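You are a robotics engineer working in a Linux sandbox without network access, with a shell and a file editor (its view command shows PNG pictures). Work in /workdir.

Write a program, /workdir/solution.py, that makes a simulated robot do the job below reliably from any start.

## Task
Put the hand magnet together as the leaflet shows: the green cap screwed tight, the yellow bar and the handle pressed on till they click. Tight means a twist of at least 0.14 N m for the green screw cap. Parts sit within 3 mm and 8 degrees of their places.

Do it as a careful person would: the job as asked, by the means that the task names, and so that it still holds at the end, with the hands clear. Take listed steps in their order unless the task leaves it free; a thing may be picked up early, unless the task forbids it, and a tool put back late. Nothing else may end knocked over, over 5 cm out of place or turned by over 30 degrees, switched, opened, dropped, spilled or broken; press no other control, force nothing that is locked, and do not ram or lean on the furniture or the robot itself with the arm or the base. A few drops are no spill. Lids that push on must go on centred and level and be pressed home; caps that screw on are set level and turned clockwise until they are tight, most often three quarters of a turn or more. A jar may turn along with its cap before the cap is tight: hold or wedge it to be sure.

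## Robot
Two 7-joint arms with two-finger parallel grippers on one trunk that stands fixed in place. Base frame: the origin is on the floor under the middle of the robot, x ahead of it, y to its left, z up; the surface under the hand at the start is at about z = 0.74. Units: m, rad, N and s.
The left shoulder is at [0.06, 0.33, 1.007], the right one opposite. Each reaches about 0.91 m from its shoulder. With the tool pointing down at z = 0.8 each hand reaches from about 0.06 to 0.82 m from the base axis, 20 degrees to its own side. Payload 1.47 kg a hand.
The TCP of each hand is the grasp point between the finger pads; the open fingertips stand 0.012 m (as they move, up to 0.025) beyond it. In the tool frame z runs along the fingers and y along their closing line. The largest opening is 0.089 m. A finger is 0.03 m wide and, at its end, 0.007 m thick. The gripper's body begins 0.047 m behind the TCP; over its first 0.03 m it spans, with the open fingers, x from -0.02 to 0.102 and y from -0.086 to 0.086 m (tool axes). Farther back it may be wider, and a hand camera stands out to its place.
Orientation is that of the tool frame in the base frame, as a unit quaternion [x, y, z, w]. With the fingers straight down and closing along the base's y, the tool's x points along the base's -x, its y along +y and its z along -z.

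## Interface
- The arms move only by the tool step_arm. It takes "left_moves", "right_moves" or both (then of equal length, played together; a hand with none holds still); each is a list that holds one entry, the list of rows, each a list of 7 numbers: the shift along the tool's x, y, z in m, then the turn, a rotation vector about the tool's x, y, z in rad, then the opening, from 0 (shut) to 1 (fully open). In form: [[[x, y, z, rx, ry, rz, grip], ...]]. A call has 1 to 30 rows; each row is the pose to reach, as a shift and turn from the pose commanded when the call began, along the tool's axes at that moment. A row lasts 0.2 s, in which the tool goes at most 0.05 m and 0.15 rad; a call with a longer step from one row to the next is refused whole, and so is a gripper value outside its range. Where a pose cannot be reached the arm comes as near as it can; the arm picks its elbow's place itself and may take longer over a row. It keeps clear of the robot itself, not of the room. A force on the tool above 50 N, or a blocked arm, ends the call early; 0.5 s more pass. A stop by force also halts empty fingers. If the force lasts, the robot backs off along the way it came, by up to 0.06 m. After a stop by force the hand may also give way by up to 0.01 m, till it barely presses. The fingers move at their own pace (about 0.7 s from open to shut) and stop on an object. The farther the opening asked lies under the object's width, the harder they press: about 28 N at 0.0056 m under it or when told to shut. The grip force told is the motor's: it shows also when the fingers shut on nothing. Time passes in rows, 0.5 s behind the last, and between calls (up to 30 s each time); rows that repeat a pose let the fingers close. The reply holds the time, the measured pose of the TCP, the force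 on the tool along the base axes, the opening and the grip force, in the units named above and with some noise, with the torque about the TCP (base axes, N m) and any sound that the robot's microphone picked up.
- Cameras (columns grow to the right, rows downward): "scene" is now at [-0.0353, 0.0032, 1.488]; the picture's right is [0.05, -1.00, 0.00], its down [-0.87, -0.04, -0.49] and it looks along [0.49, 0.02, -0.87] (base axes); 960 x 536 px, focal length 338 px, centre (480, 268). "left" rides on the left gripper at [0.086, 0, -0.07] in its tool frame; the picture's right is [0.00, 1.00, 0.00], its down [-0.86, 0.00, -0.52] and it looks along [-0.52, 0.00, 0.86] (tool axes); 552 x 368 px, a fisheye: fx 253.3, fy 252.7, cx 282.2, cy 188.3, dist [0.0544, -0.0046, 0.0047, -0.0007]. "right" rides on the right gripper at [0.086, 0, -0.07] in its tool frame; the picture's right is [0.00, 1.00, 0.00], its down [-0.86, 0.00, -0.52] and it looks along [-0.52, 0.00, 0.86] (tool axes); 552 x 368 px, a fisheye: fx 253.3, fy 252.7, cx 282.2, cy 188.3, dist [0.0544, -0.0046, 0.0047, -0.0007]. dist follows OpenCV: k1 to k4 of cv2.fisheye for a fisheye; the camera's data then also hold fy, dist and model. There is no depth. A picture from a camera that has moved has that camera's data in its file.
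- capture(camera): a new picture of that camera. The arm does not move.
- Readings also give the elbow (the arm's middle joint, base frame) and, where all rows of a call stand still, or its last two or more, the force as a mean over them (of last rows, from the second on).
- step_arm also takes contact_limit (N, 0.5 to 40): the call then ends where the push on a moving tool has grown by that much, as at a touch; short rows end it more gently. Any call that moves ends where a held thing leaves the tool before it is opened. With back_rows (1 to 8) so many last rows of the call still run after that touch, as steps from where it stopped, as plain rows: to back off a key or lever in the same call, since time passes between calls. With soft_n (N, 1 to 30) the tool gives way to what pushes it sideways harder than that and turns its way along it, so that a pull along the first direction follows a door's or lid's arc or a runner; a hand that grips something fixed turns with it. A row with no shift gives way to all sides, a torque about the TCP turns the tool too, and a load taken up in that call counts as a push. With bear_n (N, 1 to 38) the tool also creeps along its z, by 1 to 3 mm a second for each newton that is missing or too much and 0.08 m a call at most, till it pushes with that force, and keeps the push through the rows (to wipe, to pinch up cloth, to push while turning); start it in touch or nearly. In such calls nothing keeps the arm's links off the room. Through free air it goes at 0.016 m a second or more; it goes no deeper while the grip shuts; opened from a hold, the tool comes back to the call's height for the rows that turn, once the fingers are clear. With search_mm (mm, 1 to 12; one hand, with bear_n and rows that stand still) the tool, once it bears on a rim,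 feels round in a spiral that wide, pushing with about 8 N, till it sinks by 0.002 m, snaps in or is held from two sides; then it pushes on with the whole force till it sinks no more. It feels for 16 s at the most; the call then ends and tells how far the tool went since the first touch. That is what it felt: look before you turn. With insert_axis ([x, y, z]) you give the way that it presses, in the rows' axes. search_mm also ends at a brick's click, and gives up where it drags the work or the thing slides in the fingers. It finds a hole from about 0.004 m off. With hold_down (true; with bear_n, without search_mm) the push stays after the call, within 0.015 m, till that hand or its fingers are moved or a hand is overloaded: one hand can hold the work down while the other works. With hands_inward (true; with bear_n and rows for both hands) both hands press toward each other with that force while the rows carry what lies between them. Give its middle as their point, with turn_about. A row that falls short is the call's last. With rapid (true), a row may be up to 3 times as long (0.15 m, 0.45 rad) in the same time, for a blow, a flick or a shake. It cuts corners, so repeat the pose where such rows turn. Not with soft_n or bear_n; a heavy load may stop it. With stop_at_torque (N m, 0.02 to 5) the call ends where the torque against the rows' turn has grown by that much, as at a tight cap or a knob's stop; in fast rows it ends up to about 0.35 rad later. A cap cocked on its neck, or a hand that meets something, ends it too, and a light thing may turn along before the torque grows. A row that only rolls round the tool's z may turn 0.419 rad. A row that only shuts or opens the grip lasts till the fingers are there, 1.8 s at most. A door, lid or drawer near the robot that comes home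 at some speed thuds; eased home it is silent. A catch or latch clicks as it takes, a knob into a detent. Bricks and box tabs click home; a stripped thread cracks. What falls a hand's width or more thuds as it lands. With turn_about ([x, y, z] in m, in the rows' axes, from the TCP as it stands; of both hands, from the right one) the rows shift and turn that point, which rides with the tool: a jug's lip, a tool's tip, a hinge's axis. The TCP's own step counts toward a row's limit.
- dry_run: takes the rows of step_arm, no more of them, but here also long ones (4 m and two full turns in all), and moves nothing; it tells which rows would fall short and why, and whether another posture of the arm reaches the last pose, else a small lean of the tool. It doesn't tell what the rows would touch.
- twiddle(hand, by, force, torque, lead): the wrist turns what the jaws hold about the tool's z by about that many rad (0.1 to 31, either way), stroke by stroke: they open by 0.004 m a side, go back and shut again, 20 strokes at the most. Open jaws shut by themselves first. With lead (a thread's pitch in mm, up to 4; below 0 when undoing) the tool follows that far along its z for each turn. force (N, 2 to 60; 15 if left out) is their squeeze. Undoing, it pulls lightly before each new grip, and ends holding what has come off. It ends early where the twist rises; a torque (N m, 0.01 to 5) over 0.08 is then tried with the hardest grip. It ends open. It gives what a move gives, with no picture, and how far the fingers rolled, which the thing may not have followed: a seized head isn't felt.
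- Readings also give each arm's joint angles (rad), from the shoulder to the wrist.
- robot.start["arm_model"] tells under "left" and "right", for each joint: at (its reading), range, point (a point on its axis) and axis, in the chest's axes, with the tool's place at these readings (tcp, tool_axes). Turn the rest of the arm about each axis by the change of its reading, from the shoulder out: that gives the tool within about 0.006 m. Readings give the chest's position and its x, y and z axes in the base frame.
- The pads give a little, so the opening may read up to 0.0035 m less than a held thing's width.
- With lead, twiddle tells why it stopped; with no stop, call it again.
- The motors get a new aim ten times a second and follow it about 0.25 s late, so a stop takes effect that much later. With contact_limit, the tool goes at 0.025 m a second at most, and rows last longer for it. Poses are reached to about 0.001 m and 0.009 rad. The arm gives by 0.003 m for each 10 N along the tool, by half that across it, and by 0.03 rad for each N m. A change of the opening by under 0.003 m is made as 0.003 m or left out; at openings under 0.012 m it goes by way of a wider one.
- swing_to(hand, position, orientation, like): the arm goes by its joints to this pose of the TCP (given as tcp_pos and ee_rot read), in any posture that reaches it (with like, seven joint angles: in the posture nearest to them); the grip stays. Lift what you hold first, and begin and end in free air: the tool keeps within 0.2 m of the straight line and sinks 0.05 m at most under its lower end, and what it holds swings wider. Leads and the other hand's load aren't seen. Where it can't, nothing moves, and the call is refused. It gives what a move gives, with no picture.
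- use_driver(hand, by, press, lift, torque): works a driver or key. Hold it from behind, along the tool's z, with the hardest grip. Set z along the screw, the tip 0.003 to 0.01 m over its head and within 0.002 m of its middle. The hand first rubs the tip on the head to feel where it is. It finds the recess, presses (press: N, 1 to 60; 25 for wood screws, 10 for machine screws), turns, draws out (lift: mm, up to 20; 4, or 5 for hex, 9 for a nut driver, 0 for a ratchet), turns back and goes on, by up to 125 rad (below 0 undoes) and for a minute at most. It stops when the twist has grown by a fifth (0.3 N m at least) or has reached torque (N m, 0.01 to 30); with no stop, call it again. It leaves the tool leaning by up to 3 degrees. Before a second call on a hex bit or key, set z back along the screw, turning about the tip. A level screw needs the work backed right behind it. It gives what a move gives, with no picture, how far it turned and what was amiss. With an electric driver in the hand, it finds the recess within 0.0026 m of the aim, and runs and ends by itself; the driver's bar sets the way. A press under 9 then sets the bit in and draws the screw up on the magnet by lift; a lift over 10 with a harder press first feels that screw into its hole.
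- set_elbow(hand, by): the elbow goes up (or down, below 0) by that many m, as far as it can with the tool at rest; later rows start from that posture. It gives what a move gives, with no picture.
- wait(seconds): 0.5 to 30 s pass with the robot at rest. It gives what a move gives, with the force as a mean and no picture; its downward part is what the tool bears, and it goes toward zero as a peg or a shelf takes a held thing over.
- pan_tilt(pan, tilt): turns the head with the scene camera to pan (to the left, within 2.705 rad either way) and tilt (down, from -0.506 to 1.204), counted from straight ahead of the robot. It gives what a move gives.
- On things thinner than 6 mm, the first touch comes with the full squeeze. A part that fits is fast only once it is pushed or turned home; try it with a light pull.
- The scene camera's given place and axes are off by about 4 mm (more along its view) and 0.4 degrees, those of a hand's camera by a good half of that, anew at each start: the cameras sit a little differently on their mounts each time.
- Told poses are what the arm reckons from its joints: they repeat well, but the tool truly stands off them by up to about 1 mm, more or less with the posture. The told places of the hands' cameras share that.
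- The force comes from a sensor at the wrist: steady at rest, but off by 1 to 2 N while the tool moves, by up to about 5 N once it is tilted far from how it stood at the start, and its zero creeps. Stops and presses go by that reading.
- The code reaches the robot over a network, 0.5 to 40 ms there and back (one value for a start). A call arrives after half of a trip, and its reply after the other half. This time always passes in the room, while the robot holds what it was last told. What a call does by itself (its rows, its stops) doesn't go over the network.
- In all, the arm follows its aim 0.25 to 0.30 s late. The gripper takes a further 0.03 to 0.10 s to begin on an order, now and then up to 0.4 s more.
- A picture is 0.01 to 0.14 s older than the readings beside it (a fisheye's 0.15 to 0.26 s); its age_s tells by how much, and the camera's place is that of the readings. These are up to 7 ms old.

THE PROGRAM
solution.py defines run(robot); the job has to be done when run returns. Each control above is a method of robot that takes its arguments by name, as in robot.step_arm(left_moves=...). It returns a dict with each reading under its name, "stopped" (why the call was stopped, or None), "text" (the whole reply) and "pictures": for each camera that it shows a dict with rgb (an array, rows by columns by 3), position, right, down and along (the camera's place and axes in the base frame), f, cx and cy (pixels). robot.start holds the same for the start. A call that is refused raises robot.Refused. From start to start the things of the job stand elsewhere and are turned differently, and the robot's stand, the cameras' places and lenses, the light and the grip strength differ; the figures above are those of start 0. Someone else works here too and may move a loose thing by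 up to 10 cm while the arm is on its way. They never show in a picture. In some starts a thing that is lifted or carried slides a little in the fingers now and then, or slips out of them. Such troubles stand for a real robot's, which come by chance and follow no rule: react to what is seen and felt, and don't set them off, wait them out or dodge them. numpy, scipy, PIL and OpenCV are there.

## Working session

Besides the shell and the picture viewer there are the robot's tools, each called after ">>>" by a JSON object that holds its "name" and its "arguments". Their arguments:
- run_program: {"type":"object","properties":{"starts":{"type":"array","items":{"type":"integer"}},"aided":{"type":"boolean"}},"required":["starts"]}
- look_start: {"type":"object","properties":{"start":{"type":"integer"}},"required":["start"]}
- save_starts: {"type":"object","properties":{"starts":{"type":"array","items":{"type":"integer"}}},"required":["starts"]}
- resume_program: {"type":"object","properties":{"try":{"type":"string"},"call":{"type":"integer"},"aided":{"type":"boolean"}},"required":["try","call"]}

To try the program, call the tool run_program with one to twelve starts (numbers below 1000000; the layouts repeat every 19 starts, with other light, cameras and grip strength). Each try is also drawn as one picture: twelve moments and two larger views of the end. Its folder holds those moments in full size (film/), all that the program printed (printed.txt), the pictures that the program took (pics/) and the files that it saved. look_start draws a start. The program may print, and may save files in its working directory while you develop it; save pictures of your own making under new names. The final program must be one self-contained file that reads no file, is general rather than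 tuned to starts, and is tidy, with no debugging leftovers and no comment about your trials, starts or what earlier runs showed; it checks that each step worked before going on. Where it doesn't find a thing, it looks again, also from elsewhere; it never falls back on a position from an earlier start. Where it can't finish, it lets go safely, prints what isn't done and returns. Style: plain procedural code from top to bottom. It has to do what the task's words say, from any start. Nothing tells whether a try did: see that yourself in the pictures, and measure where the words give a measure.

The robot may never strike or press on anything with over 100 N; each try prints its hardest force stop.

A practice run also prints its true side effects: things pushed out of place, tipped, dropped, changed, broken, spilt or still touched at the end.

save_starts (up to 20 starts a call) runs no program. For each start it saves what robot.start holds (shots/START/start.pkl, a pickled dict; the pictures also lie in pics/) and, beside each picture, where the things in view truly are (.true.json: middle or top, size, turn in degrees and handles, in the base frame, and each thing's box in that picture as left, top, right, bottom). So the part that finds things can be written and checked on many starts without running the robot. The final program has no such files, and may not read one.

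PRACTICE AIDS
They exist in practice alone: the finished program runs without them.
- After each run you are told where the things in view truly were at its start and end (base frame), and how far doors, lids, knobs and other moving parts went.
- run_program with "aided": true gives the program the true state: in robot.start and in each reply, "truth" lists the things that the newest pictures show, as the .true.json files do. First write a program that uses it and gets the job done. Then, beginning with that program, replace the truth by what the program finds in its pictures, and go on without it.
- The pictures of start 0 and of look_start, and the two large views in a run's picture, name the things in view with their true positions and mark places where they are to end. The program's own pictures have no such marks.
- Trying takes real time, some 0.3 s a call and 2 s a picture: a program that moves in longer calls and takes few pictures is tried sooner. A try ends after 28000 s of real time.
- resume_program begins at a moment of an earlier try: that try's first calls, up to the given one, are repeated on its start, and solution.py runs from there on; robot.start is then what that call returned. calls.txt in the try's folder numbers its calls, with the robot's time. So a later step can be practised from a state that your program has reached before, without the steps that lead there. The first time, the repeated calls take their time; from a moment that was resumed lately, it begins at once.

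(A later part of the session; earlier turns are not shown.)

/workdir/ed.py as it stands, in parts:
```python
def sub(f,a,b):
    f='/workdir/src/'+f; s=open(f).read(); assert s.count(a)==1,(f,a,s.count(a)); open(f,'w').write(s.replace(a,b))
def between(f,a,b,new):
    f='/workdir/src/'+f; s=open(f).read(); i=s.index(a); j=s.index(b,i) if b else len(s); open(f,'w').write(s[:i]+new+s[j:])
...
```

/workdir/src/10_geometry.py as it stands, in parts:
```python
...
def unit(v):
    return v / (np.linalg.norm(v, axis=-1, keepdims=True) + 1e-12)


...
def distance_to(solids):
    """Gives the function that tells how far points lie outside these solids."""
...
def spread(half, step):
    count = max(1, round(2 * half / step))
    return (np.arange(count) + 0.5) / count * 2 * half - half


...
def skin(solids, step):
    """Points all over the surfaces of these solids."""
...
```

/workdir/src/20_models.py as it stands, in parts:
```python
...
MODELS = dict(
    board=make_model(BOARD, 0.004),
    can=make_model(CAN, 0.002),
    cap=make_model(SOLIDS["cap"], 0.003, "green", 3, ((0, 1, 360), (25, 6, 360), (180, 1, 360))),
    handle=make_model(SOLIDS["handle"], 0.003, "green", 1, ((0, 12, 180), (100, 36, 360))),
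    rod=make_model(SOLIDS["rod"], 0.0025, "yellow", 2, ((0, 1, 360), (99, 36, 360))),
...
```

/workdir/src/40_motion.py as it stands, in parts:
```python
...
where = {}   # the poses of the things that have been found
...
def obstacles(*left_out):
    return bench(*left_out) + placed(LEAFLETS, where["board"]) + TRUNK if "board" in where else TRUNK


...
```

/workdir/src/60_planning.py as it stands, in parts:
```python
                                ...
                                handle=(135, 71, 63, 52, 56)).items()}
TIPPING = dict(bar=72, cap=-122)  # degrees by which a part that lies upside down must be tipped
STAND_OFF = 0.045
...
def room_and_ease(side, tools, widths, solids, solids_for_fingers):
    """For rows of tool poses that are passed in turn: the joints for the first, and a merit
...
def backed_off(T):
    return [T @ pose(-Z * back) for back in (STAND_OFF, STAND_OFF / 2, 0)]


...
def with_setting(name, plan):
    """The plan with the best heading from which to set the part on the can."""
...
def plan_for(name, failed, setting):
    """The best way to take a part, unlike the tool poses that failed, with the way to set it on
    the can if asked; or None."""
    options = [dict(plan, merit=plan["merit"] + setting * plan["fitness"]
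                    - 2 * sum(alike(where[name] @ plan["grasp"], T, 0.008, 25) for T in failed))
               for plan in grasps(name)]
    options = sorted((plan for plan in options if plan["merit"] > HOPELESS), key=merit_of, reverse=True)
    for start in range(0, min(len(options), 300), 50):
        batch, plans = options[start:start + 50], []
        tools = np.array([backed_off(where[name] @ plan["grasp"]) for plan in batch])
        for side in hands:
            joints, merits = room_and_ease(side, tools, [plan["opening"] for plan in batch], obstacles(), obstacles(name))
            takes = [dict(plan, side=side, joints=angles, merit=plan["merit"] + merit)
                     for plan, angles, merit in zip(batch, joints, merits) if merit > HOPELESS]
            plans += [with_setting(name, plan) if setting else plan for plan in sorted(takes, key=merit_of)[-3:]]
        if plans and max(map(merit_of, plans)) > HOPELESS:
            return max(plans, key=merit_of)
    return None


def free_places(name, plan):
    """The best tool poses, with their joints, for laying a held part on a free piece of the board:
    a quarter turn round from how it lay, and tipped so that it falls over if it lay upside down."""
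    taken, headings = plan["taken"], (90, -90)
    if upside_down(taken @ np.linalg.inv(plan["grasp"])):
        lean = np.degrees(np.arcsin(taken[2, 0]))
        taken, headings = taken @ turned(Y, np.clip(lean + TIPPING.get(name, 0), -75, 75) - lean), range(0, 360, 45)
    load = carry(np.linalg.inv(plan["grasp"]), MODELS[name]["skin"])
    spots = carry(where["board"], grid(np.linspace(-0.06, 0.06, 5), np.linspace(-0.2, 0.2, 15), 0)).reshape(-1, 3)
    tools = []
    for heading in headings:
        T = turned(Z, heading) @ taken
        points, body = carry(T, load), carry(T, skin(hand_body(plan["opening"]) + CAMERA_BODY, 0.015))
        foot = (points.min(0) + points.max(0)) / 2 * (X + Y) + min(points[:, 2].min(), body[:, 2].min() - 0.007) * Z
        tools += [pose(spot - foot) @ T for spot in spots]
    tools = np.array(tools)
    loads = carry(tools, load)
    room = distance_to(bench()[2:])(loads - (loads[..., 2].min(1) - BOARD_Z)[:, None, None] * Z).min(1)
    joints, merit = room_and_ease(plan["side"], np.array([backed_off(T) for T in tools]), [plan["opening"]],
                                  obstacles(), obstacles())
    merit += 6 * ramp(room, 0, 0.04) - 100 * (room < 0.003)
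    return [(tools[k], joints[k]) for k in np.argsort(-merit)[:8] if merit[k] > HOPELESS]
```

```bash
cd /workdir && python - <<'EOF'
from ed import *
sub(P, "TIPPING = dict(bar=72, cap=-122)", "TIPPING = dict(bar=72, cap=-138)")
sub(P, "np.clip(lean + TIPPING.get(name, 0), -75, 75)", "np.clip(lean + TIPPING.get(name, 0), -80, 75)")
EOF
cat build.py; cat src/10_geometry.py src/30_vision.py
```

```text
"""build.py dev [state.pkl ...] | final"""
import sys,glob
src='\n\n'.join(open(f).read().rstrip('\n')+'\n' for f in sorted(glob.glob('/workdir/src/*.py')))
if sys.argv[1]=='final':
    out=[]
    for l in src.split('\n'):
        if l.endswith('#DEV'): continue
        if l.endswith('  #UNDENT'): l=l[4:-9]
        out.append(l)
    src='\n'.join(out)
else:
    src+=open('/workdir/dev_hooks.py').read()+'\nRESUME=%r\n'%[open(f,'rb').read() for f in sys.argv[2:]]
open('/workdir/solution.py','w').write(src)
compile(src,'solution.py','exec'); print(len(src.split('\n')),'lines')
"""Puts the hand magnet together: rod, magnet, buffer, spring, cap, bar, handle."""
import itertools

import cv2
import numpy as np
from scipy.spatial.transform import Rotation

X, Y, Z = np.eye(3)


# ---------------------------------------------------------------- poses (4 x 4 matrices)

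def unit(v):
    return v / (np.linalg.norm(v, axis=-1, keepdims=True) + 1e-12)


def first(items):
    return items[0]


def pose(shift=(0, 0, 0), turn=(0, 0, 0)):
    T = np.eye(4)
    T[:3, :3] = Rotation.from_rotvec(turn).as_matrix()
    T[:3, 3] = shift
    return T


def frame(x, y, z, origin):
    return np.r_[np.array([x, y, z, origin]).T, [[0, 0, 0, 1]]]


def turned(axis, degrees):
    return pose(turn=axis * np.radians(degrees))


def carry(T, points):
    """The points moved by a pose, or by each of many poses."""
    return points @ np.swapaxes(T[..., :3, :3], -1, -2) + (T[:3, 3] if T.ndim == 2 else T[:, None, :3, 3])


def turn_of(T):
    return Rotation.from_matrix(T[..., :3, :3]).as_rotvec()


def nudged(T, shift, turn=(0, 0, 0)):
    """T shifted, and turned about its own origin, both along the base axes."""
    return pose(T[:3, 3] + shift, turn) @ pose(-T[:3, 3]) @ T


def alike(T, U, metres, degrees):
    way = np.linalg.inv(T) @ U
    return np.linalg.norm(way[:3, 3]) < metres and np.linalg.norm(turn_of(way)) < np.radians(degrees)


def turn_between(a, b):
    axis = np.cross(a, b)
    return unit(axis + 1e-9 * X) * np.arctan2(np.linalg.norm(axis), a @ b)


# ---------------------------------------------------------------- solids, in mm

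def box(low, high, bevel=0, T=np.eye(4)):
    low, high = np.array(low) / 1e3, np.array(high) / 1e3
    return dict(frame=T @ pose((low + high) / 2), half=abs(high - low) / 2 - bevel / 1e3,
                bevel=bevel / 1e3, ring=-1.0)


def tube(start, end, radius, bore=0):
    start, end = np.array(start) / 1e3, np.array(end) / 1e3
    ring = (radius + bore) / 2e3 if bore else 0.0
    return dict(frame=pose((start + end) / 2, turn_between(Z, unit(end - start))),
                half=np.array([radius / 1e3 - ring, 1.0, np.linalg.norm(end - start) / 2]),
                bevel=0.0, ring=ring)


def disc(low, high, radius, bore=0, at=(0, 0)):
    return tube((*at, low), (*at, high), radius, bore)


def placed(solids, T):
    return [dict(solid, frame=T @ solid["frame"]) for solid in solids]


def distance_to(solids):
    """Gives the function that tells how far points lie outside these solids."""
    inverse = np.linalg.inv([solid["frame"] for solid in solids]).astype(np.float32)
    axes, origin = inverse[:, :3, :3].transpose(1, 0, 2), inverse[:, :3, 3].T[..., None]
    half, bevel, ring = (np.float32([solid[key] for solid in solids]).T[..., None]
                         for key in ("half", "bevel", "ring"))

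    def distance(points):
        q = abs(axes @ points.reshape(-1, 3).T.astype(np.float32) + origin)
        q[0] = np.where(ring < 0, q[0], abs(np.sqrt(q[0] ** 2 + q[1] ** 2) - ring))
        q -= half
        outside = np.sqrt((np.maximum(q, 0) ** 2).sum(0)) + np.minimum(q.max(0), 0)
        return (outside - bevel).min(0).reshape(points.shape[:-1])

    return distance


def spread(half, step):
    count = max(1, round(2 * half / step))
    return (np.arange(count) + 0.5) / count * 2 * half - half


def outline(solids, step):
    """Rows of point, direction and radius: sharp edges (radius 0) and the axes of round sides.
    Seams where two solids meet flush are left out."""
    rows = []
    for solid in solids:
        half, ring, own = solid["half"], solid["ring"], []
        if ring < 0:
            for along, u, v in ((X, Y, Z), (Y, Z, X), (Z, X, Y)):
                own += [[*(s * along + half * (i * u + j * v)), *along, radius]
                        for s in spread(half @ along, step) for i in (-1, 1) for j in (-1, 1)
                        for radius in {solid["bevel"], -solid["bevel"]}]
        else:
            for radius in (ring + half[0], ring - half[0])[:1 + (ring > 0)]:
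                own += [[radius * np.cos(a), radius * np.sin(a), z, -np.sin(a), np.cos(a), 0, 0]
                        for a in spread(np.pi, step / radius) for z in (-half[2], half[2])]
            own += [[0, 0, z, 0, 0, 1, side * (ring + half[0])]
                    for z in spread(half[2], step) for side in (-1, 1)]
        own = np.array(own)
        rows.append(np.c_[carry(solid["frame"], own[:, :3]),
                          own[:, 3:6] @ solid["frame"][:3, :3].T, own[:, 6]])
    rows = np.vstack(rows)
    across = unit(np.cross(rows[:, 3:6], (0.3, 0.5, 0.8)))
    inside = np.mean([distance_to(solids)(rows[:, :3] + 0.00025 * (np.cos(a) * across + np.sin(a) * np.cross(rows[:, 3:6], across))) < 0
                      for a in spread(np.pi, 0.4)], 0)
    return rows[(rows[:, 6] != 0) | (abs(inside - 0.5) > 0.13)]


def skin(solids, step):
    """Points all over the surfaces of these solids."""
    points = []
    for solid in solids:
        half = solid["half"] + solid["bevel"]
        if solid["ring"] >= 0:
            half = half * X + solid["ring"] * (X + Y) + half[0] * Y + half * Z
        ticks = [np.linspace(-h, h, int(2 * h / step + 1e-6) + 2) for h in half]
        grid = np.stack(np.meshgrid(*ticks), -1).reshape(-1, 3)
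        grid = grid[(abs(grid) > half - 1e-6).any(1)]
        if solid["ring"] >= 0:
            grid[:, :2] = unit(grid[:, :2]) * abs(grid[:, :2]).max(1, keepdims=True)
            grid = grid[np.hypot(*grid[:, :2].T) >= solid["ring"] - solid["half"][0]]
        points.append(carry(solid["frame"], grid))
    return np.vstack(points)


# ---------------------------------------------------------------- pictures

def project(view, points):
    """Pixel columns and rows of points in the base frame."""
    x, y, z = np.moveaxis((points - view["pose"][:3, 3]) @ view["pose"][:3, :3], -1, 0)
    scale = 1 / np.maximum(z, 1e-3)
    if view["dist"] is not None:
        radius = np.hypot(x, y) + 1e-12
        angle = np.arctan2(radius, z)
        scale = angle * np.polyval([*view["dist"][::-1], 1], np.minimum(angle, 1.5) ** 2) / radius
    return np.stack([x * scale, y * scale], -1) * view["focal"] + view["centre"]


def sample(image, pixels):
    pixels = np.float32(pixels)
    return cv2.remap(image, pixels[..., 0], pixels[..., 1], cv2.INTER_LINEAR)


def make_view(picture, tool=None, width=None, fix=np.eye(4)):
    """A picture with its camera, its colour gradients and the mask of what it shows of the bench."""
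    camera = frame(*(picture[key] for key in ("right", "down", "along", "position")))
    camera = pose(camera[:3, 3], turn_of(camera))
    rgb = cv2.GaussianBlur(np.float32(picture["rgb"]), (0, 0), 0.6)
    level = cv2.GaussianBlur(rgb.mean(2), (0, 0), 3)[..., None] + 40
    view = dict(pose=camera @ fix, rgb=rgb, dist=picture.get("dist"),
                focal=np.array([picture["f"], picture.get("fy", picture["f"])]),
                centre=np.array([picture["cx"], picture["cy"]]),
                gx=cv2.Scharr(rgb, -1, 1, 0) / 32 / level, gy=cv2.Scharr(rgb, -1, 0, 1) / 32 / level)
    free = np.zeros(rgb.shape[:2], np.float32)
    free[3:-3, 3:-3] = 1
    if tool is not None:
        rows, columns = np.indices(free.shape)
        free *= np.hypot(columns - picture["cx"], rows - picture["cy"]) < 1.1 * picture["f"]
        for solid in placed(fingers(width) + hand_body(width)[:3], tool):
            hull = cv2.convexHull(np.int32(project(view, skin([solid], 0.01)).round()))
            cv2.fillConvexPoly(free, hull, 0)
    view["free"] = cv2.erode(free, np.ones((7, 7)))
    return view


def visible_edges(edges, distance, eye):
    """Those points of an outline that are seen from the eye, with their directions."""
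    points, along, radius = edges[:, :3], edges[:, 3:6], edges[:, 6:]
    away = points - eye
    away -= along * (away * along).sum(1, keepdims=True)
    sine = np.minimum(abs(radius) / np.linalg.norm(away, axis=1, keepdims=True), 1)
    away = unit(away)
    points = points + radius * np.sqrt(1 - sine ** 2) * np.cross(along, away) - abs(radius) * sine * away
    ray, travelled, seen = unit(eye - points), np.zeros(len(points)), np.ones(len(points), bool)
    for step in 0.0007 * 1.25 ** np.arange(15):
        gap = distance(points + ray * travelled[:, None])
        seen &= gap > -0.0002
        travelled += np.maximum(gap, step)
    return points[seen], along[seen]


def match_edges(view, points, along, reach):
    """For edge points of a model: how their pixels move across the edge when they move, how
    many pixels off the picture's edge lies, and how well it matches (0 to 1)."""
    pixels = project(view, points)
    slope = (project(view, points[:, None] + 1e-4 * np.eye(3)) - pixels[:, None]) / 1e-4
    tangent = unit((slope * along[..., None]).sum(1))
    normal = tangent[:, ::-1] * [1, -1]
    offsets = np.arange(-2.5 * reach - 1, 2.5 * reach + 1.1, 0.5)
    line = pixels[:, None] + offsets[:, None] * normal[:, None]
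    gx, gy = sample(view["gx"], line), sample(view["gy"], line)
    nx, ny = np.float32(normal.T)[..., None, None]
    across = np.sqrt(((gx * nx + gy * ny) ** 2).sum(2))
    strength = np.maximum(across - np.sqrt(((gx * ny - gy * nx) ** 2).sum(2)), 0)[:, 1:-1] ** 2
    before, here, after = across[:, :-2], across[:, 1:-1], across[:, 2:]
    offsets = offsets[1:-1] + 0.25 * (after - before) / np.maximum(2 * here - before - after, 1e-6)
    match = (strength / (strength + 0.04 ** 2) * ((here > before) & (here >= after))
             * np.exp(-0.5 * (offsets / reach) ** 2))
    best = np.arange(len(points)), match.argmax(1)
    return (slope * normal[:, None]).sum(2), np.where(match[best] > 0, offsets[best], 0), match[best]


def in_sight(view, model, T, cover=()):
    """The model's edge points that this view shows when it stands at T, in the model's frame."""
    eye = carry(np.linalg.inv(T), view["pose"][:3, 3])
    solids = model["solids"] + placed(cover, np.linalg.inv(T))
    points, along = visible_edges(model["edges"], distance_to(solids), eye)
    free = sample(view["free"], project(view, carry(T, points))[None])[0] > 0.5 if len(points) else []
    return points[free], along[free]


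def edge_equations(view, points, along, reach):
    """Weighted rows that tie a shift and a turn about the base origin to the edges' offsets."""
    if not len(points):
        return np.zeros((0, 6)), np.zeros(0)
    slope, offset, match = match_edges(view, points, along, reach)
    weight = np.sqrt(match)
    return np.c_[slope, np.cross(points, slope)] * weight[:, None], offset * weight


def about(T):
    """Turns a shift and turn along T's own axes into one about the base origin."""
    R = T[:3, :3]
    return np.block([[R, np.cross(T[:3, 3], R.T).T], [np.zeros((3, 3)), R]])


def fit(model, T, views, slack, cover=(), axes=None, reaches=(4, 3, 2, 1.5, 1)):
    """The pose near T at which the model's edges lie on those of the pictures. slack is how
    far it may be expected to shift along and turn about the given axes (else its own)."""
    axes = T if axes is None else axes
    stiffness, moved, own = np.diag(1 / np.square(slack)), np.zeros(6), np.linalg.inv(axes) @ T
    stiffness[3:, 3:] += 1e8 * model["round"] * np.outer(own[:3, 2], own[:3, 2])
    for reach in reaches:
        seen = [(view, *in_sight(view, model, T, cover)) for view in views]
        for _ in range(2):
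            rows = [edge_equations(view, carry(T, points), along @ T[:3, :3].T, reach)
                    for view, points, along in seen]
            A, b = np.vstack([A for A, _ in rows]) @ about(axes), np.concatenate([b for _, b in rows])
            step = np.linalg.solve(A.T @ A + stiffness, A.T @ b - stiffness @ moved)
            axes, moved = axes @ pose(step[:3], step[3:]), moved + step
            T = axes @ own
    return T


def calibrate(board, views, pivot):
    """Fits the board's pose and the error in a camera's mounting to views taken while the
    hand turned about the upright through the pivot."""
    stiffness = np.diag(1 / np.square([0.01, 0.01, 1e-5, 0.003, 0.003, 0.05] + [0.003] * 3 + [0.005] * 3))
    fix = np.eye(4)
    for reach in np.repeat((10, 7, 5, 3, 2, 1.5, 1), 3):
        H, g = stiffness.copy(), -stiffness @ np.r_[np.zeros(6), fix[:3, 3], turn_of(fix)]
        for view in views:
            view = dict(view, pose=view["pose"] @ fix)
            points, along = in_sight(view, MODELS["board"], board)
            A, b = edge_equations(view, carry(board, points), along @ board[:3, :3].T, reach)
            A = np.c_[A @ about(pose(pivot)), -A @ about(view["pose"])]
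            H, g = H + A.T @ A, g + A.T @ b
        step = np.linalg.solve(H, g)
        board, fix = pose(pivot + step[:3], step[3:6]) @ pose(-pivot) @ board, fix @ pose(step[6:9], step[9:])
    return board, fix


def edge_score(model, T, views, cover=()):
    """The share of the model's visible outline that the pictures bear out."""
    matches = [np.zeros(10)]
    for view in views:
        points, along = in_sight(view, model, T, cover)
        if len(points):
            matches.append(match_edges(view, carry(T, points), along @ T[:3, :3].T, 1)[2])
    return np.concatenate(matches).mean()


def ramp(x, start, end):
    return np.clip((x - start) / (end - start), 0, 1)


def add_colours(view, board):
    """Maps of how much each pixel has each part's colour, judged against the board's wood."""
    pixels = project(view, carry(board, skin([box((-110, -270, 0), (110, 270, 0))], 0.01)))[None]
    shown = sample(view["free"], pixels) > 0.5
    wood = np.median(sample(view["rgb"], pixels)[shown], 0) if shown.sum() > 50 else (158, 130, 92)
    red, light, blue = np.moveaxis(np.log((view["rgb"] + 4) / (np.float32(wood) + 4)), -1, 0)
    around = np.float32(cv2.medianBlur(np.uint8(view["rgb"]), 61))
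    change = np.log((view["rgb"] + 4) / (around + 4))
    green = ramp(red - light, -0.35, -0.55)
    grey = ramp(blue - light, 0.08, 0.2) * (1 - green)
    odd = ramp(np.linalg.norm(change, axis=2), 0.08, 0.25)
    view["colours"] = dict(green=green, yellow=ramp(blue - light, -0.2, -0.45),
                           dark=grey * ramp(light, -0.15, -0.4), grey=grey * odd,
                           light=grey * odd * ramp(light, -0.2, 0.15), brightness=light)


def uncovered(view, solids):
    """The mask of what a view shows beside these solids."""
    mask = view["free"].copy()
    for solid in solids:
        if solid.get("ground"):
            continue
        points = skin([solid], 0.01)
        if ((points - view["pose"][:3, 3]) @ view["pose"][:3, 2]).min() > 0:
            cv2.fillConvexPoly(mask, cv2.convexHull(np.int32(project(view, points).round())), 0)
    return cv2.erode(mask, np.ones((3, 3)))


def colour_share(layers, points):
    """The mean of a colour map over the views that show each point."""
    total = sum(sample(layer, project(view, points)) for view, layer in layers)
    return total[..., 0] / (total[..., 1] + 0.2)


def colour_layers(model, views, cover):
    masks = [uncovered(view, cover) for view in views]
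    return [(view, np.dstack([view["colours"][model["colour"]] * mask, mask])) for view, mask in zip(views, masks)]


def judge(model, T, layers, cover):
    """How well a part at T agrees with the pictures' edges and colours, and whether it could rest there."""
    gap = distance_to(cover)(carry(T, model["skin"])).min()
    tint = colour_share(layers, carry(T, model["core"])[None]).mean()
    return (edge_score(model, T, [view for view, _ in layers], cover) * ramp(tint, 0, model["tint"])
            * ramp(gap, -0.008, -0.002) * ramp(gap, 0.009, 0.003))


def polish(model, T, layers, cover, rounds):
    """Fits a part from T and from poses scattered round the best so far; gives score and pose."""
    views, random = [view for view, _ in layers], np.random.default_rng(0)
    swing = min(0.25, 0.012 / model["extent"])
    best, start = (0.0, T), T
    for _ in range(rounds):
        T = fit(model, start, views, (0.01, 0.01, 0.01, 0.2, 0.2, 0.2), cover)
        best = max(best, (judge(model, T, layers, cover), T), key=first)
        start = (best[1] @ pose(model["middle"] + random.normal(0, 0.002, 3), random.normal(0, swing, 3))
                 @ pose(-model["middle"]))
    return best


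def best_layers(layers, point):
    """The nearest few of the views that show this point."""
    return sorted(layers, key=lambda layer: np.linalg.norm(layer[0]["pose"][:3, 3] - point)
                  - sample(layer[1], project(layer[0], point)[None, None])[0, 0, 1])[:4]


def search(model, views, spots, cover):
    """Looks for a part over a grid of spots on the bench; gives score and pose of the best find."""
    layers = colour_layers(model, views, cover)
    shares = [np.float32(colour_share(layers, spots + height * Z)) for height in (0.004, 0.014)]
    contrast = np.max([cv2.GaussianBlur(share, (0, 0), 1.5) - cv2.GaussianBlur(share, (0, 0), 8)
                       for share in shares], 0)
    finds = [(0.0, np.eye(4), layers)]
    while contrast.max() > 0.06 and len(finds) < 40:
        place = spots.reshape(-1, 3)[contrast.argmax()]
        away = np.linalg.norm(spots - place, axis=2)
        contrast[away < 0.025] = 0
        near, close, guesses = spots[away < model["size"]], best_layers(layers, place + 0.01 * Z), []
        for rest in model["rests"]:
            score = (colour_share(close, near[:, None] + carry(rest, model["core"])).mean(1)
                     - 0.5 * colour_share(close, near[:, None] + carry(rest, model["halo"])).mean(1))
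            guesses.append((score.max(), pose(near[score.argmax()]) @ rest))
        guesses.sort(key=first, reverse=True)
        for _ in range(4):
            if guesses:
                T = guesses[0][1]
                finds.append((*polish(model, T, close, cover, 1), close))
                guesses = [guess for guess in guesses if guess[1][:3, 2] @ T[:3, 2] < 0.8]
    finds.sort(key=first, reverse=True)
    score, T, close = max(((*polish(model, T, close, cover, 6), close) for _, T, close in finds[:3]), key=first)
    overturned = T @ pose(model["middle"]) @ turned(X, 180) @ pose(-model["middle"])
    return max((score, T), polish(model, overturned, close, cover, 3), key=first)


def grid(xs, ys, z):
    return np.stack(np.meshgrid(xs, ys, [z]), -1)[:, :, 0]


def board_in(view):
    """The pose of the work board in a picture of the whole bench: a patch of wood of its size."""
    spots = grid(np.arange(0.1, 1.0, 0.005), np.arange(-0.7, 0.7, 0.005), BOARD_Z)
    rgb = sample(view["rgb"], project(view, spots)) + 4
    warmth = np.log(rgb[..., 0] / rgb[..., 2])
    wood, finds = np.float32(ramp(warmth - np.percentile(warmth, 40), 0.15, 0.35)), []
    patch = grid(*[np.arange(-70, 71) * 0.005] * 2, 0)
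    for heading in range(-30, 31, 2):
        beyond = (abs(carry(turned(Z, -heading), patch)) - BOARD[0]["half"])[..., :2].max(2)
        inner, rim = beyond < 0, abs(beyond - 0.015) < 0.015
        match = cv2.filter2D(wood, -1, inner / inner.sum() - rim / rim.sum())
        finds.append((match.max(), pose(spots.reshape(-1, 3)[match.argmax()]) @ turned(Z, heading)))
    return fit(MODELS["board"], max(finds, key=first)[1], [view], (0.01, 0.01, 1e-6, 1e-6, 1e-6, 0.05))
```

```bash
cd /workdir && cat src/50_looking.py
```

```text
# ---------------------------------------------------------------- looking

UPRIGHT = (0.003, 0.003, 1e-6, 1e-6, 1e-6, 1e-6)
RESTING = (0.01, 0.01, 0.0005, 0.003, 0.003, 0.2)
BENCH_SPOTS = grid(np.arange(-0.24, 0.13, 0.004), np.arange(-0.46, 0.46, 0.004), -0.004)
LOOKOUTS = [(-0.05, 0.15), (-0.05, -0.15), (-0.12, 0), (-0.08, 0.33), (-0.08, -0.33), (0.03, 0)]
EASIEST_FIRST = ("cap", "handle", "rod", "bar", "magnet", "buffer", "spring")

last_seen = {}  # by name, where a part that is now missing was last
doubts = []     # names and places of finds that a closer look did not bear out


def take_picture(side):
    command("wait", seconds=0.5)
    picture = link["robot"].capture(camera=side)["pictures"][side]
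    return picture, told_tool(side), float(reading(side, "opening"))


def registered(side, shot):
    """The view of a hand's picture, set right by the board in it; corrects the tool's pose too."""
    view, board = make_view(*shot, hands[side]["fix"]), where["board"]
    cover = bench("board")[1:] + placed(hands[side]["load"], shot[1])
    seen = fit(MODELS["board"], board, [view], (0.001,) * 3 + (0.003,) * 3, cover)
    hands[side]["drift"] = board @ np.linalg.inv(seen)
    view["pose"] = hands[side]["drift"] @ view["pose"]
    add_colours(view, board)
    log_view(side, shot, view, cover)  #DEV
    return view


def look(side):
    return registered(side, take_picture(side))


def turn_and_look(side, spot):
    """Four pictures, a quarter turn apart, from as nearly over a spot as the hand has room to turn."""
    spot = carry(where["board"], carry(np.linalg.inv(where["board"]), spot).clip((-0.14, -0.4, 0), (0.04, 0.4, 0)))
    make_way(side)
    set_fingers(side, 0.02)
    T = wound_back(side, pose((*spot[:2], 0.99 if "handle" in fitted else 0.93)) @ DOWN, 1.5 * np.pi)
    if not travel(side, T):
        return []
    shots = [take_picture(side)]
    for quarter in (90, 180, 270):
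        glide(side, T @ turned(Z, quarter))
        shots.append(take_picture(side))
    return shots


def find_board():
    for side in hands:
        park(side)
    for pan, tilt in ((0, 1.0), (0.3, 0.85), (-0.3, 0.85), (0, 1.2)):
        command("pan_tilt", pan=pan, tilt=tilt)
        view = make_view(link["robot"].capture(camera="scene")["pictures"]["scene"])
        board = board_in(view)
        if edge_score(MODELS["board"], board, [view]) > 0.35:
            return board
    raise RuntimeError("the work board is not in sight")


def survey_board():
    """Finds board and can, calibrates both hands' cameras on them, and gives the views taken."""
    where["board"] = find_board()
    views = []
    for (side, hand), lookout in zip(hands.items(), LOOKOUTS):
        shots = turn_and_look(side, carry(where["board"], np.array([*lookout, 0])))
        if not shots:
            raise RuntimeError(f"the {side} hand could not get over the board")
        board, hand["fix"] = calibrate(where["board"], [make_view(*shot) for shot in shots], tool(side)[:3, 3])
        if not views:
            where["board"] = pose((*board[:2, 3], BOARD_Z), turn_of(board) * Z)
        views += [registered(side, shot) for shot in shots]
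    where["can"] = fit(MODELS["can"], where["board"] @ CAN_SEAT, views, UPRIGHT, bench("can"))
    return views


def tidied(name, T):
    """A part's pose, set level where it is so within the fit's error. A round part gets a level x axis."""
    model = MODELS[name]
    T = T @ pose(model["middle"])
    if name in ("magnet", "buffer", "spring") and T[2, 2] < 0:
        T = T @ turned(X, 180)
    if model["round"]:
        T = T @ pose(turn=Z * np.arctan2(-T[2, 0], T[2, 1]))
    up = T[2, :3]
    level = unit(up * (abs(up) > 0.003 / model["extent"]))
    return T @ pose(turn=turn_between(level, up)) @ pose(-model["middle"])


def refit(name, T, views, slack):
    """Score and pose of a part that is expected at T, within a slack along the base axes."""
    model, cover = MODELS[name], bench(name)
    T = fit(model, T, views, slack, cover, pose(carry(T, model["middle"])), (6, 4, 3, 2, 1.5, 1))
    return edge_score(model, T, views, cover), T


def missing():
    return [name for name in EASIEST_FIRST if name not in where]


def search_views(views, leniency=0.0):
    """Looks in these views for the parts whose places are not known."""
    for name in missing():
        places = [place for doubted, place in doubts if doubted == name]
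        ruled_out = [box((-15, -15, -3), (15, 15, 3), T=pose(place)) for place in places
                     if sum(np.linalg.norm(place - other) < 0.01 for other in places) > 1]
        score, T = search(MODELS[name], views, carry(where["board"], BENCH_SPOTS), bench() + ruled_out)
        if score > (0.6 if name in ("magnet", "buffer") else 0.45) - leniency:
            T = tidied(name, T)
            near = [view for view, _ in best_layers(colour_layers(MODELS[name], views, bench()), T[:3, 3])]
            where[name] = refit(name, T, near, (0.003, 0.003, 0.003, 1e-6, 1e-6, 0.03))[1]
        log_part("search %.2f" % score, name, where.get(name, T))  #DEV


def search_from(spot, leniency=0.0):
    side = "left" if spot[1] > 0 else "right"
    views = [registered(side, shot) for shot in turn_and_look(side, spot)]
    if views:
        search_views(views, leniency)


def middle_of(name):
    return carry(where[name], MODELS[name]["middle"])


def forget(name, doubted=False):
    last_seen[name] = middle_of(name)
    del where[name]
    if doubted:
        doubts.append((name, last_seen[name]))


def find_missing():
    """Looks from one place after another for parts that are not where they were last seen. What
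    shows only far off is looked at again from over it."""
    spots = [last_seen[name] for name in missing() if name in last_seen]
    spots += [carry(where["board"], np.array([*lookout, 0])) for lookout in LOOKOUTS]
    for leniency in (0, 0.15):
        for spot in spots:
            sought = missing()
            if not sought:
                return
            search_from(spot, leniency)
            for name in sought:
                if name in where and np.linalg.norm((middle_of(name) - spot)[:2]) > 0.13 and not leniency:
                    forget(name)
                    search_from(last_seen[name])
        doubts.clear()
    if missing():
        raise RuntimeError(f"the {missing()[0]} is nowhere to be seen")


def clear_sight(name, eyes):
    """How clear (0 to 1) the sight of a part is from each of these places."""
    lines = middle_of(name) + (eyes[..., None, :] - middle_of(name)) * np.linspace(0.25, 1, 50)[:, None]
    return ramp(distance_to(bench(name, "board"))(lines).min(-1), 0.002, 0.015)


def still_there(name, view):
    """Tells whether a part lies where it was last seen, as far as the view shows. Forgets it if
    not, and likewise its neighbours."""
    eye = view["pose"][:3, 3]
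    for other in [other for other in EASIEST_FIRST if other in where and other not in (name, *fitted)]:
        model, T = MODELS[other], where[other]
        plain = len(in_sight(view, model, T, bench(other))[0]) > 0.3 * len(model["edges"])
        if plain and clear_sight(other, eye) > 0.5 and np.linalg.norm(T[:3, 3] - eye) < 0.25:
            log("neighbour", other, "%.2f" % refit(other, T, [view], RESTING)[0])  #DEV
            if refit(other, T, [view], RESTING)[0] < 0.2:
                forget(other, doubted=True)
    if clear_sight(name, eye) == 0:
        log("NOTE hidden")  #DEV
        return True
    score, T = refit(name, where[name], [view], RESTING)
    log_part("there %.2f" % score, name, T)  #DEV
    if score > 0.3 and alike(T, where[name], 0.006, 8):
        where[name] = T
    else:
        forget(name, doubted=score < 0.3)
    return name in where
```

```bash
cd /workdir && python - <<'EOF'
from ed import *
G='src/10_geometry.py'
between(G, "    across = unit(np.cross(rows[:, 3:6], (0.3, 0.5, 0.8)))", "def skin(", """    across = unit(np.cross(rows[:, 3:6], (0.3, 0.5, 0.8)))
    around = [np.cos(a) * across + np.sin(a) * np.cross(rows[:, 3:6], across) for a in spread(np.pi, 0.4)]
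    inside = (distance_to(solids)(rows[:, :3] + 0.00025 * np.array(around)) < 0).mean(0)
    return rows[(rows[:, 6] != 0) | (abs(inside - 0.5) > 0.13)]


""")
sub('src/20_models.py', '((0, 1, 360), (25, 6, 360), (180, 1, 360))', '((0, 1, 360), (25, 6, 360), (102, 12, 360), (180, 1, 360))')
EOF
cat ed.py; sed -n '/^def outline/,/^def skin/p' src/10_geometry.py; python build.py final; awk 'length>120{print FILENAME": "FNR": "length}' solution.py
```

```text
def sub(f,a,b):
    f='/workdir/src/'+f; s=open(f).read(); assert s.count(a)==1,(f,a,s.count(a)); open(f,'w').write(s.replace(a,b))
def between(f,a,b,new):
    f='/workdir/src/'+f; s=open(f).read(); i=s.index(a); j=s.index(b,i) if b else len(s); open(f,'w').write(s[:i]+new+s[j:])
V,M,L,P,J='30_vision.py','40_motion.py','50_looking.py','60_planning.py','70_job.py'
def outline(solids, step):
    """Rows of point, direction and radius: sharp edges (radius 0) and the axes of round sides.
    Seams where two solids meet flush are left out."""
    rows = []
    for solid in solids:
        half, ring, own = solid["half"], solid["ring"], []
        if ring < 0:
            for along, u, v in ((X, Y, Z), (Y, Z, X), (Z, X, Y)):
                own += [[*(s * along + half * (i * u + j * v)), *along, radius]
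                        for s in spread(half @ along, step) for i in (-1, 1) for j in (-1, 1)
                        for radius in {solid["bevel"], -solid["bevel"]}]
        else:
            for radius in (ring + half[0], ring - half[0])[:1 + (ring > 0)]:
                own += [[radius * np.cos(a), radius * np.sin(a), z, -np.sin(a), np.cos(a), 0, 0]
                        for a in spread(np.pi, step / radius) for z in (-half[2], half[2])]
            own += [[0, 0, z, 0, 0, 1, side * (ring + half[0])]
                    for z in spread(half[2], step) for side in (-1, 1)]
        own = np.array(own)
        rows.append(np.c_[carry(solid["frame"], own[:, :3]),
                          own[:, 3:6] @ solid["frame"][:3, :3].T, own[:, 6]])
    rows = np.vstack(rows)
    across = unit(np.cross(rows[:, 3:6], (0.3, 0.5, 0.8)))
    inside = np.mean([distance_to(solids)(rows[:, :3] + 0.00025 * (np.cos(a) * across + np.sin(a) * np.cross(rows[:, 3:6], across))) < 0
                      for a in spread(np.pi, 0.4)], 0)
    return rows[(rows[:, 6] != 0) | (abs(inside - 0.5) > 0.13)]


def skin(solids, step):
1429 lines
solution.py: 128: 136
solution.py: 1022: 122Traceback (most recent call last):
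  File "<stdin>", line 3, in <module>
  File "/workdir/ed.py", line 4, in between
    f='/workdir/src/'+f; s=open(f).read(); i=s.index(a); j=s.index(b,i) if b else len(s); open(f,'w').write(s[:i]+new+s[j:])
                           ~~~~^^^
FileNotFoundError: [Errno 2] No such file or directory: '/workdir/src/src/10_geometry.py'
```

```bash
cd /workdir && python - <<'EOF'
from ed import *
G='10_geometry.py'
between(G, "    across = unit(np.cross(rows[:, 3:6], (0.3, 0.5, 0.8)))", "def skin(", """    across = unit(np.cross(rows[:, 3:6], (0.3, 0.5, 0.8)))
    around = [np.cos(a) * across + np.sin(a) * np.cross(rows[:, 3:6], across) for a in spread(np.pi, 0.4)]
    inside = (distance_to(solids)(rows[:, :3] + 0.00025 * np.array(around)) < 0).mean(0)
    return rows[(rows[:, 6] != 0) | (abs(inside - 0.5) > 0.13)]


""")
sub('20_models.py', '((0, 1, 360), (25, 6, 360), (180, 1, 360))', '((0, 1, 360), (25, 6, 360), (102, 12, 360), (180, 1, 360))')
sub(P, """            plans += [with_setting(name, plan) if setting else plan for plan in sorted(takes, key=merit_of)[-3:]]""", """            plans += [with_setting(name, plan) if setting else plan for plan in sorted(takes, key=merit_of)[-3:]]""")
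sub(P, """            joints, merits = room_and_ease(side, tools, [plan["opening"] for plan in batch], obstacles(), obstacles(name))
""", """            joints, merits = room_and_ease(side, tools, openings, obstacles(), obstacles(name))
""")
sub(P, """        tools = np.array([backed_off(where[name] @ plan["grasp"]) for plan in batch])
""", """        tools = np.array([backed_off(where[name] @ plan["grasp"]) for plan in batch])
        openings = [plan["opening"] for plan in batch]
""")
EOF
python build.py final; awk 'length>120{print FILENAME": "FNR": "length}' solution.py; OMP_NUM_THREADS=1 python -c "
import solution as s
print({k:len(m['edges']) for k,m in s.MODELS.items()})"; python -m pyflakes solution.py 2>&1 | head; python build.py dev; rm -rf src_027; cp -r src src_027
```

```text
1430 lines
{'board': 1244, 'can': 336, 'cap': 362, 'handle': 474, 'rod': 212, 'bar': 362, 'magnet': 162, 'buffer': 124, 'spring': 156}
python3.13: No module named pyflakes
1577 lines
```

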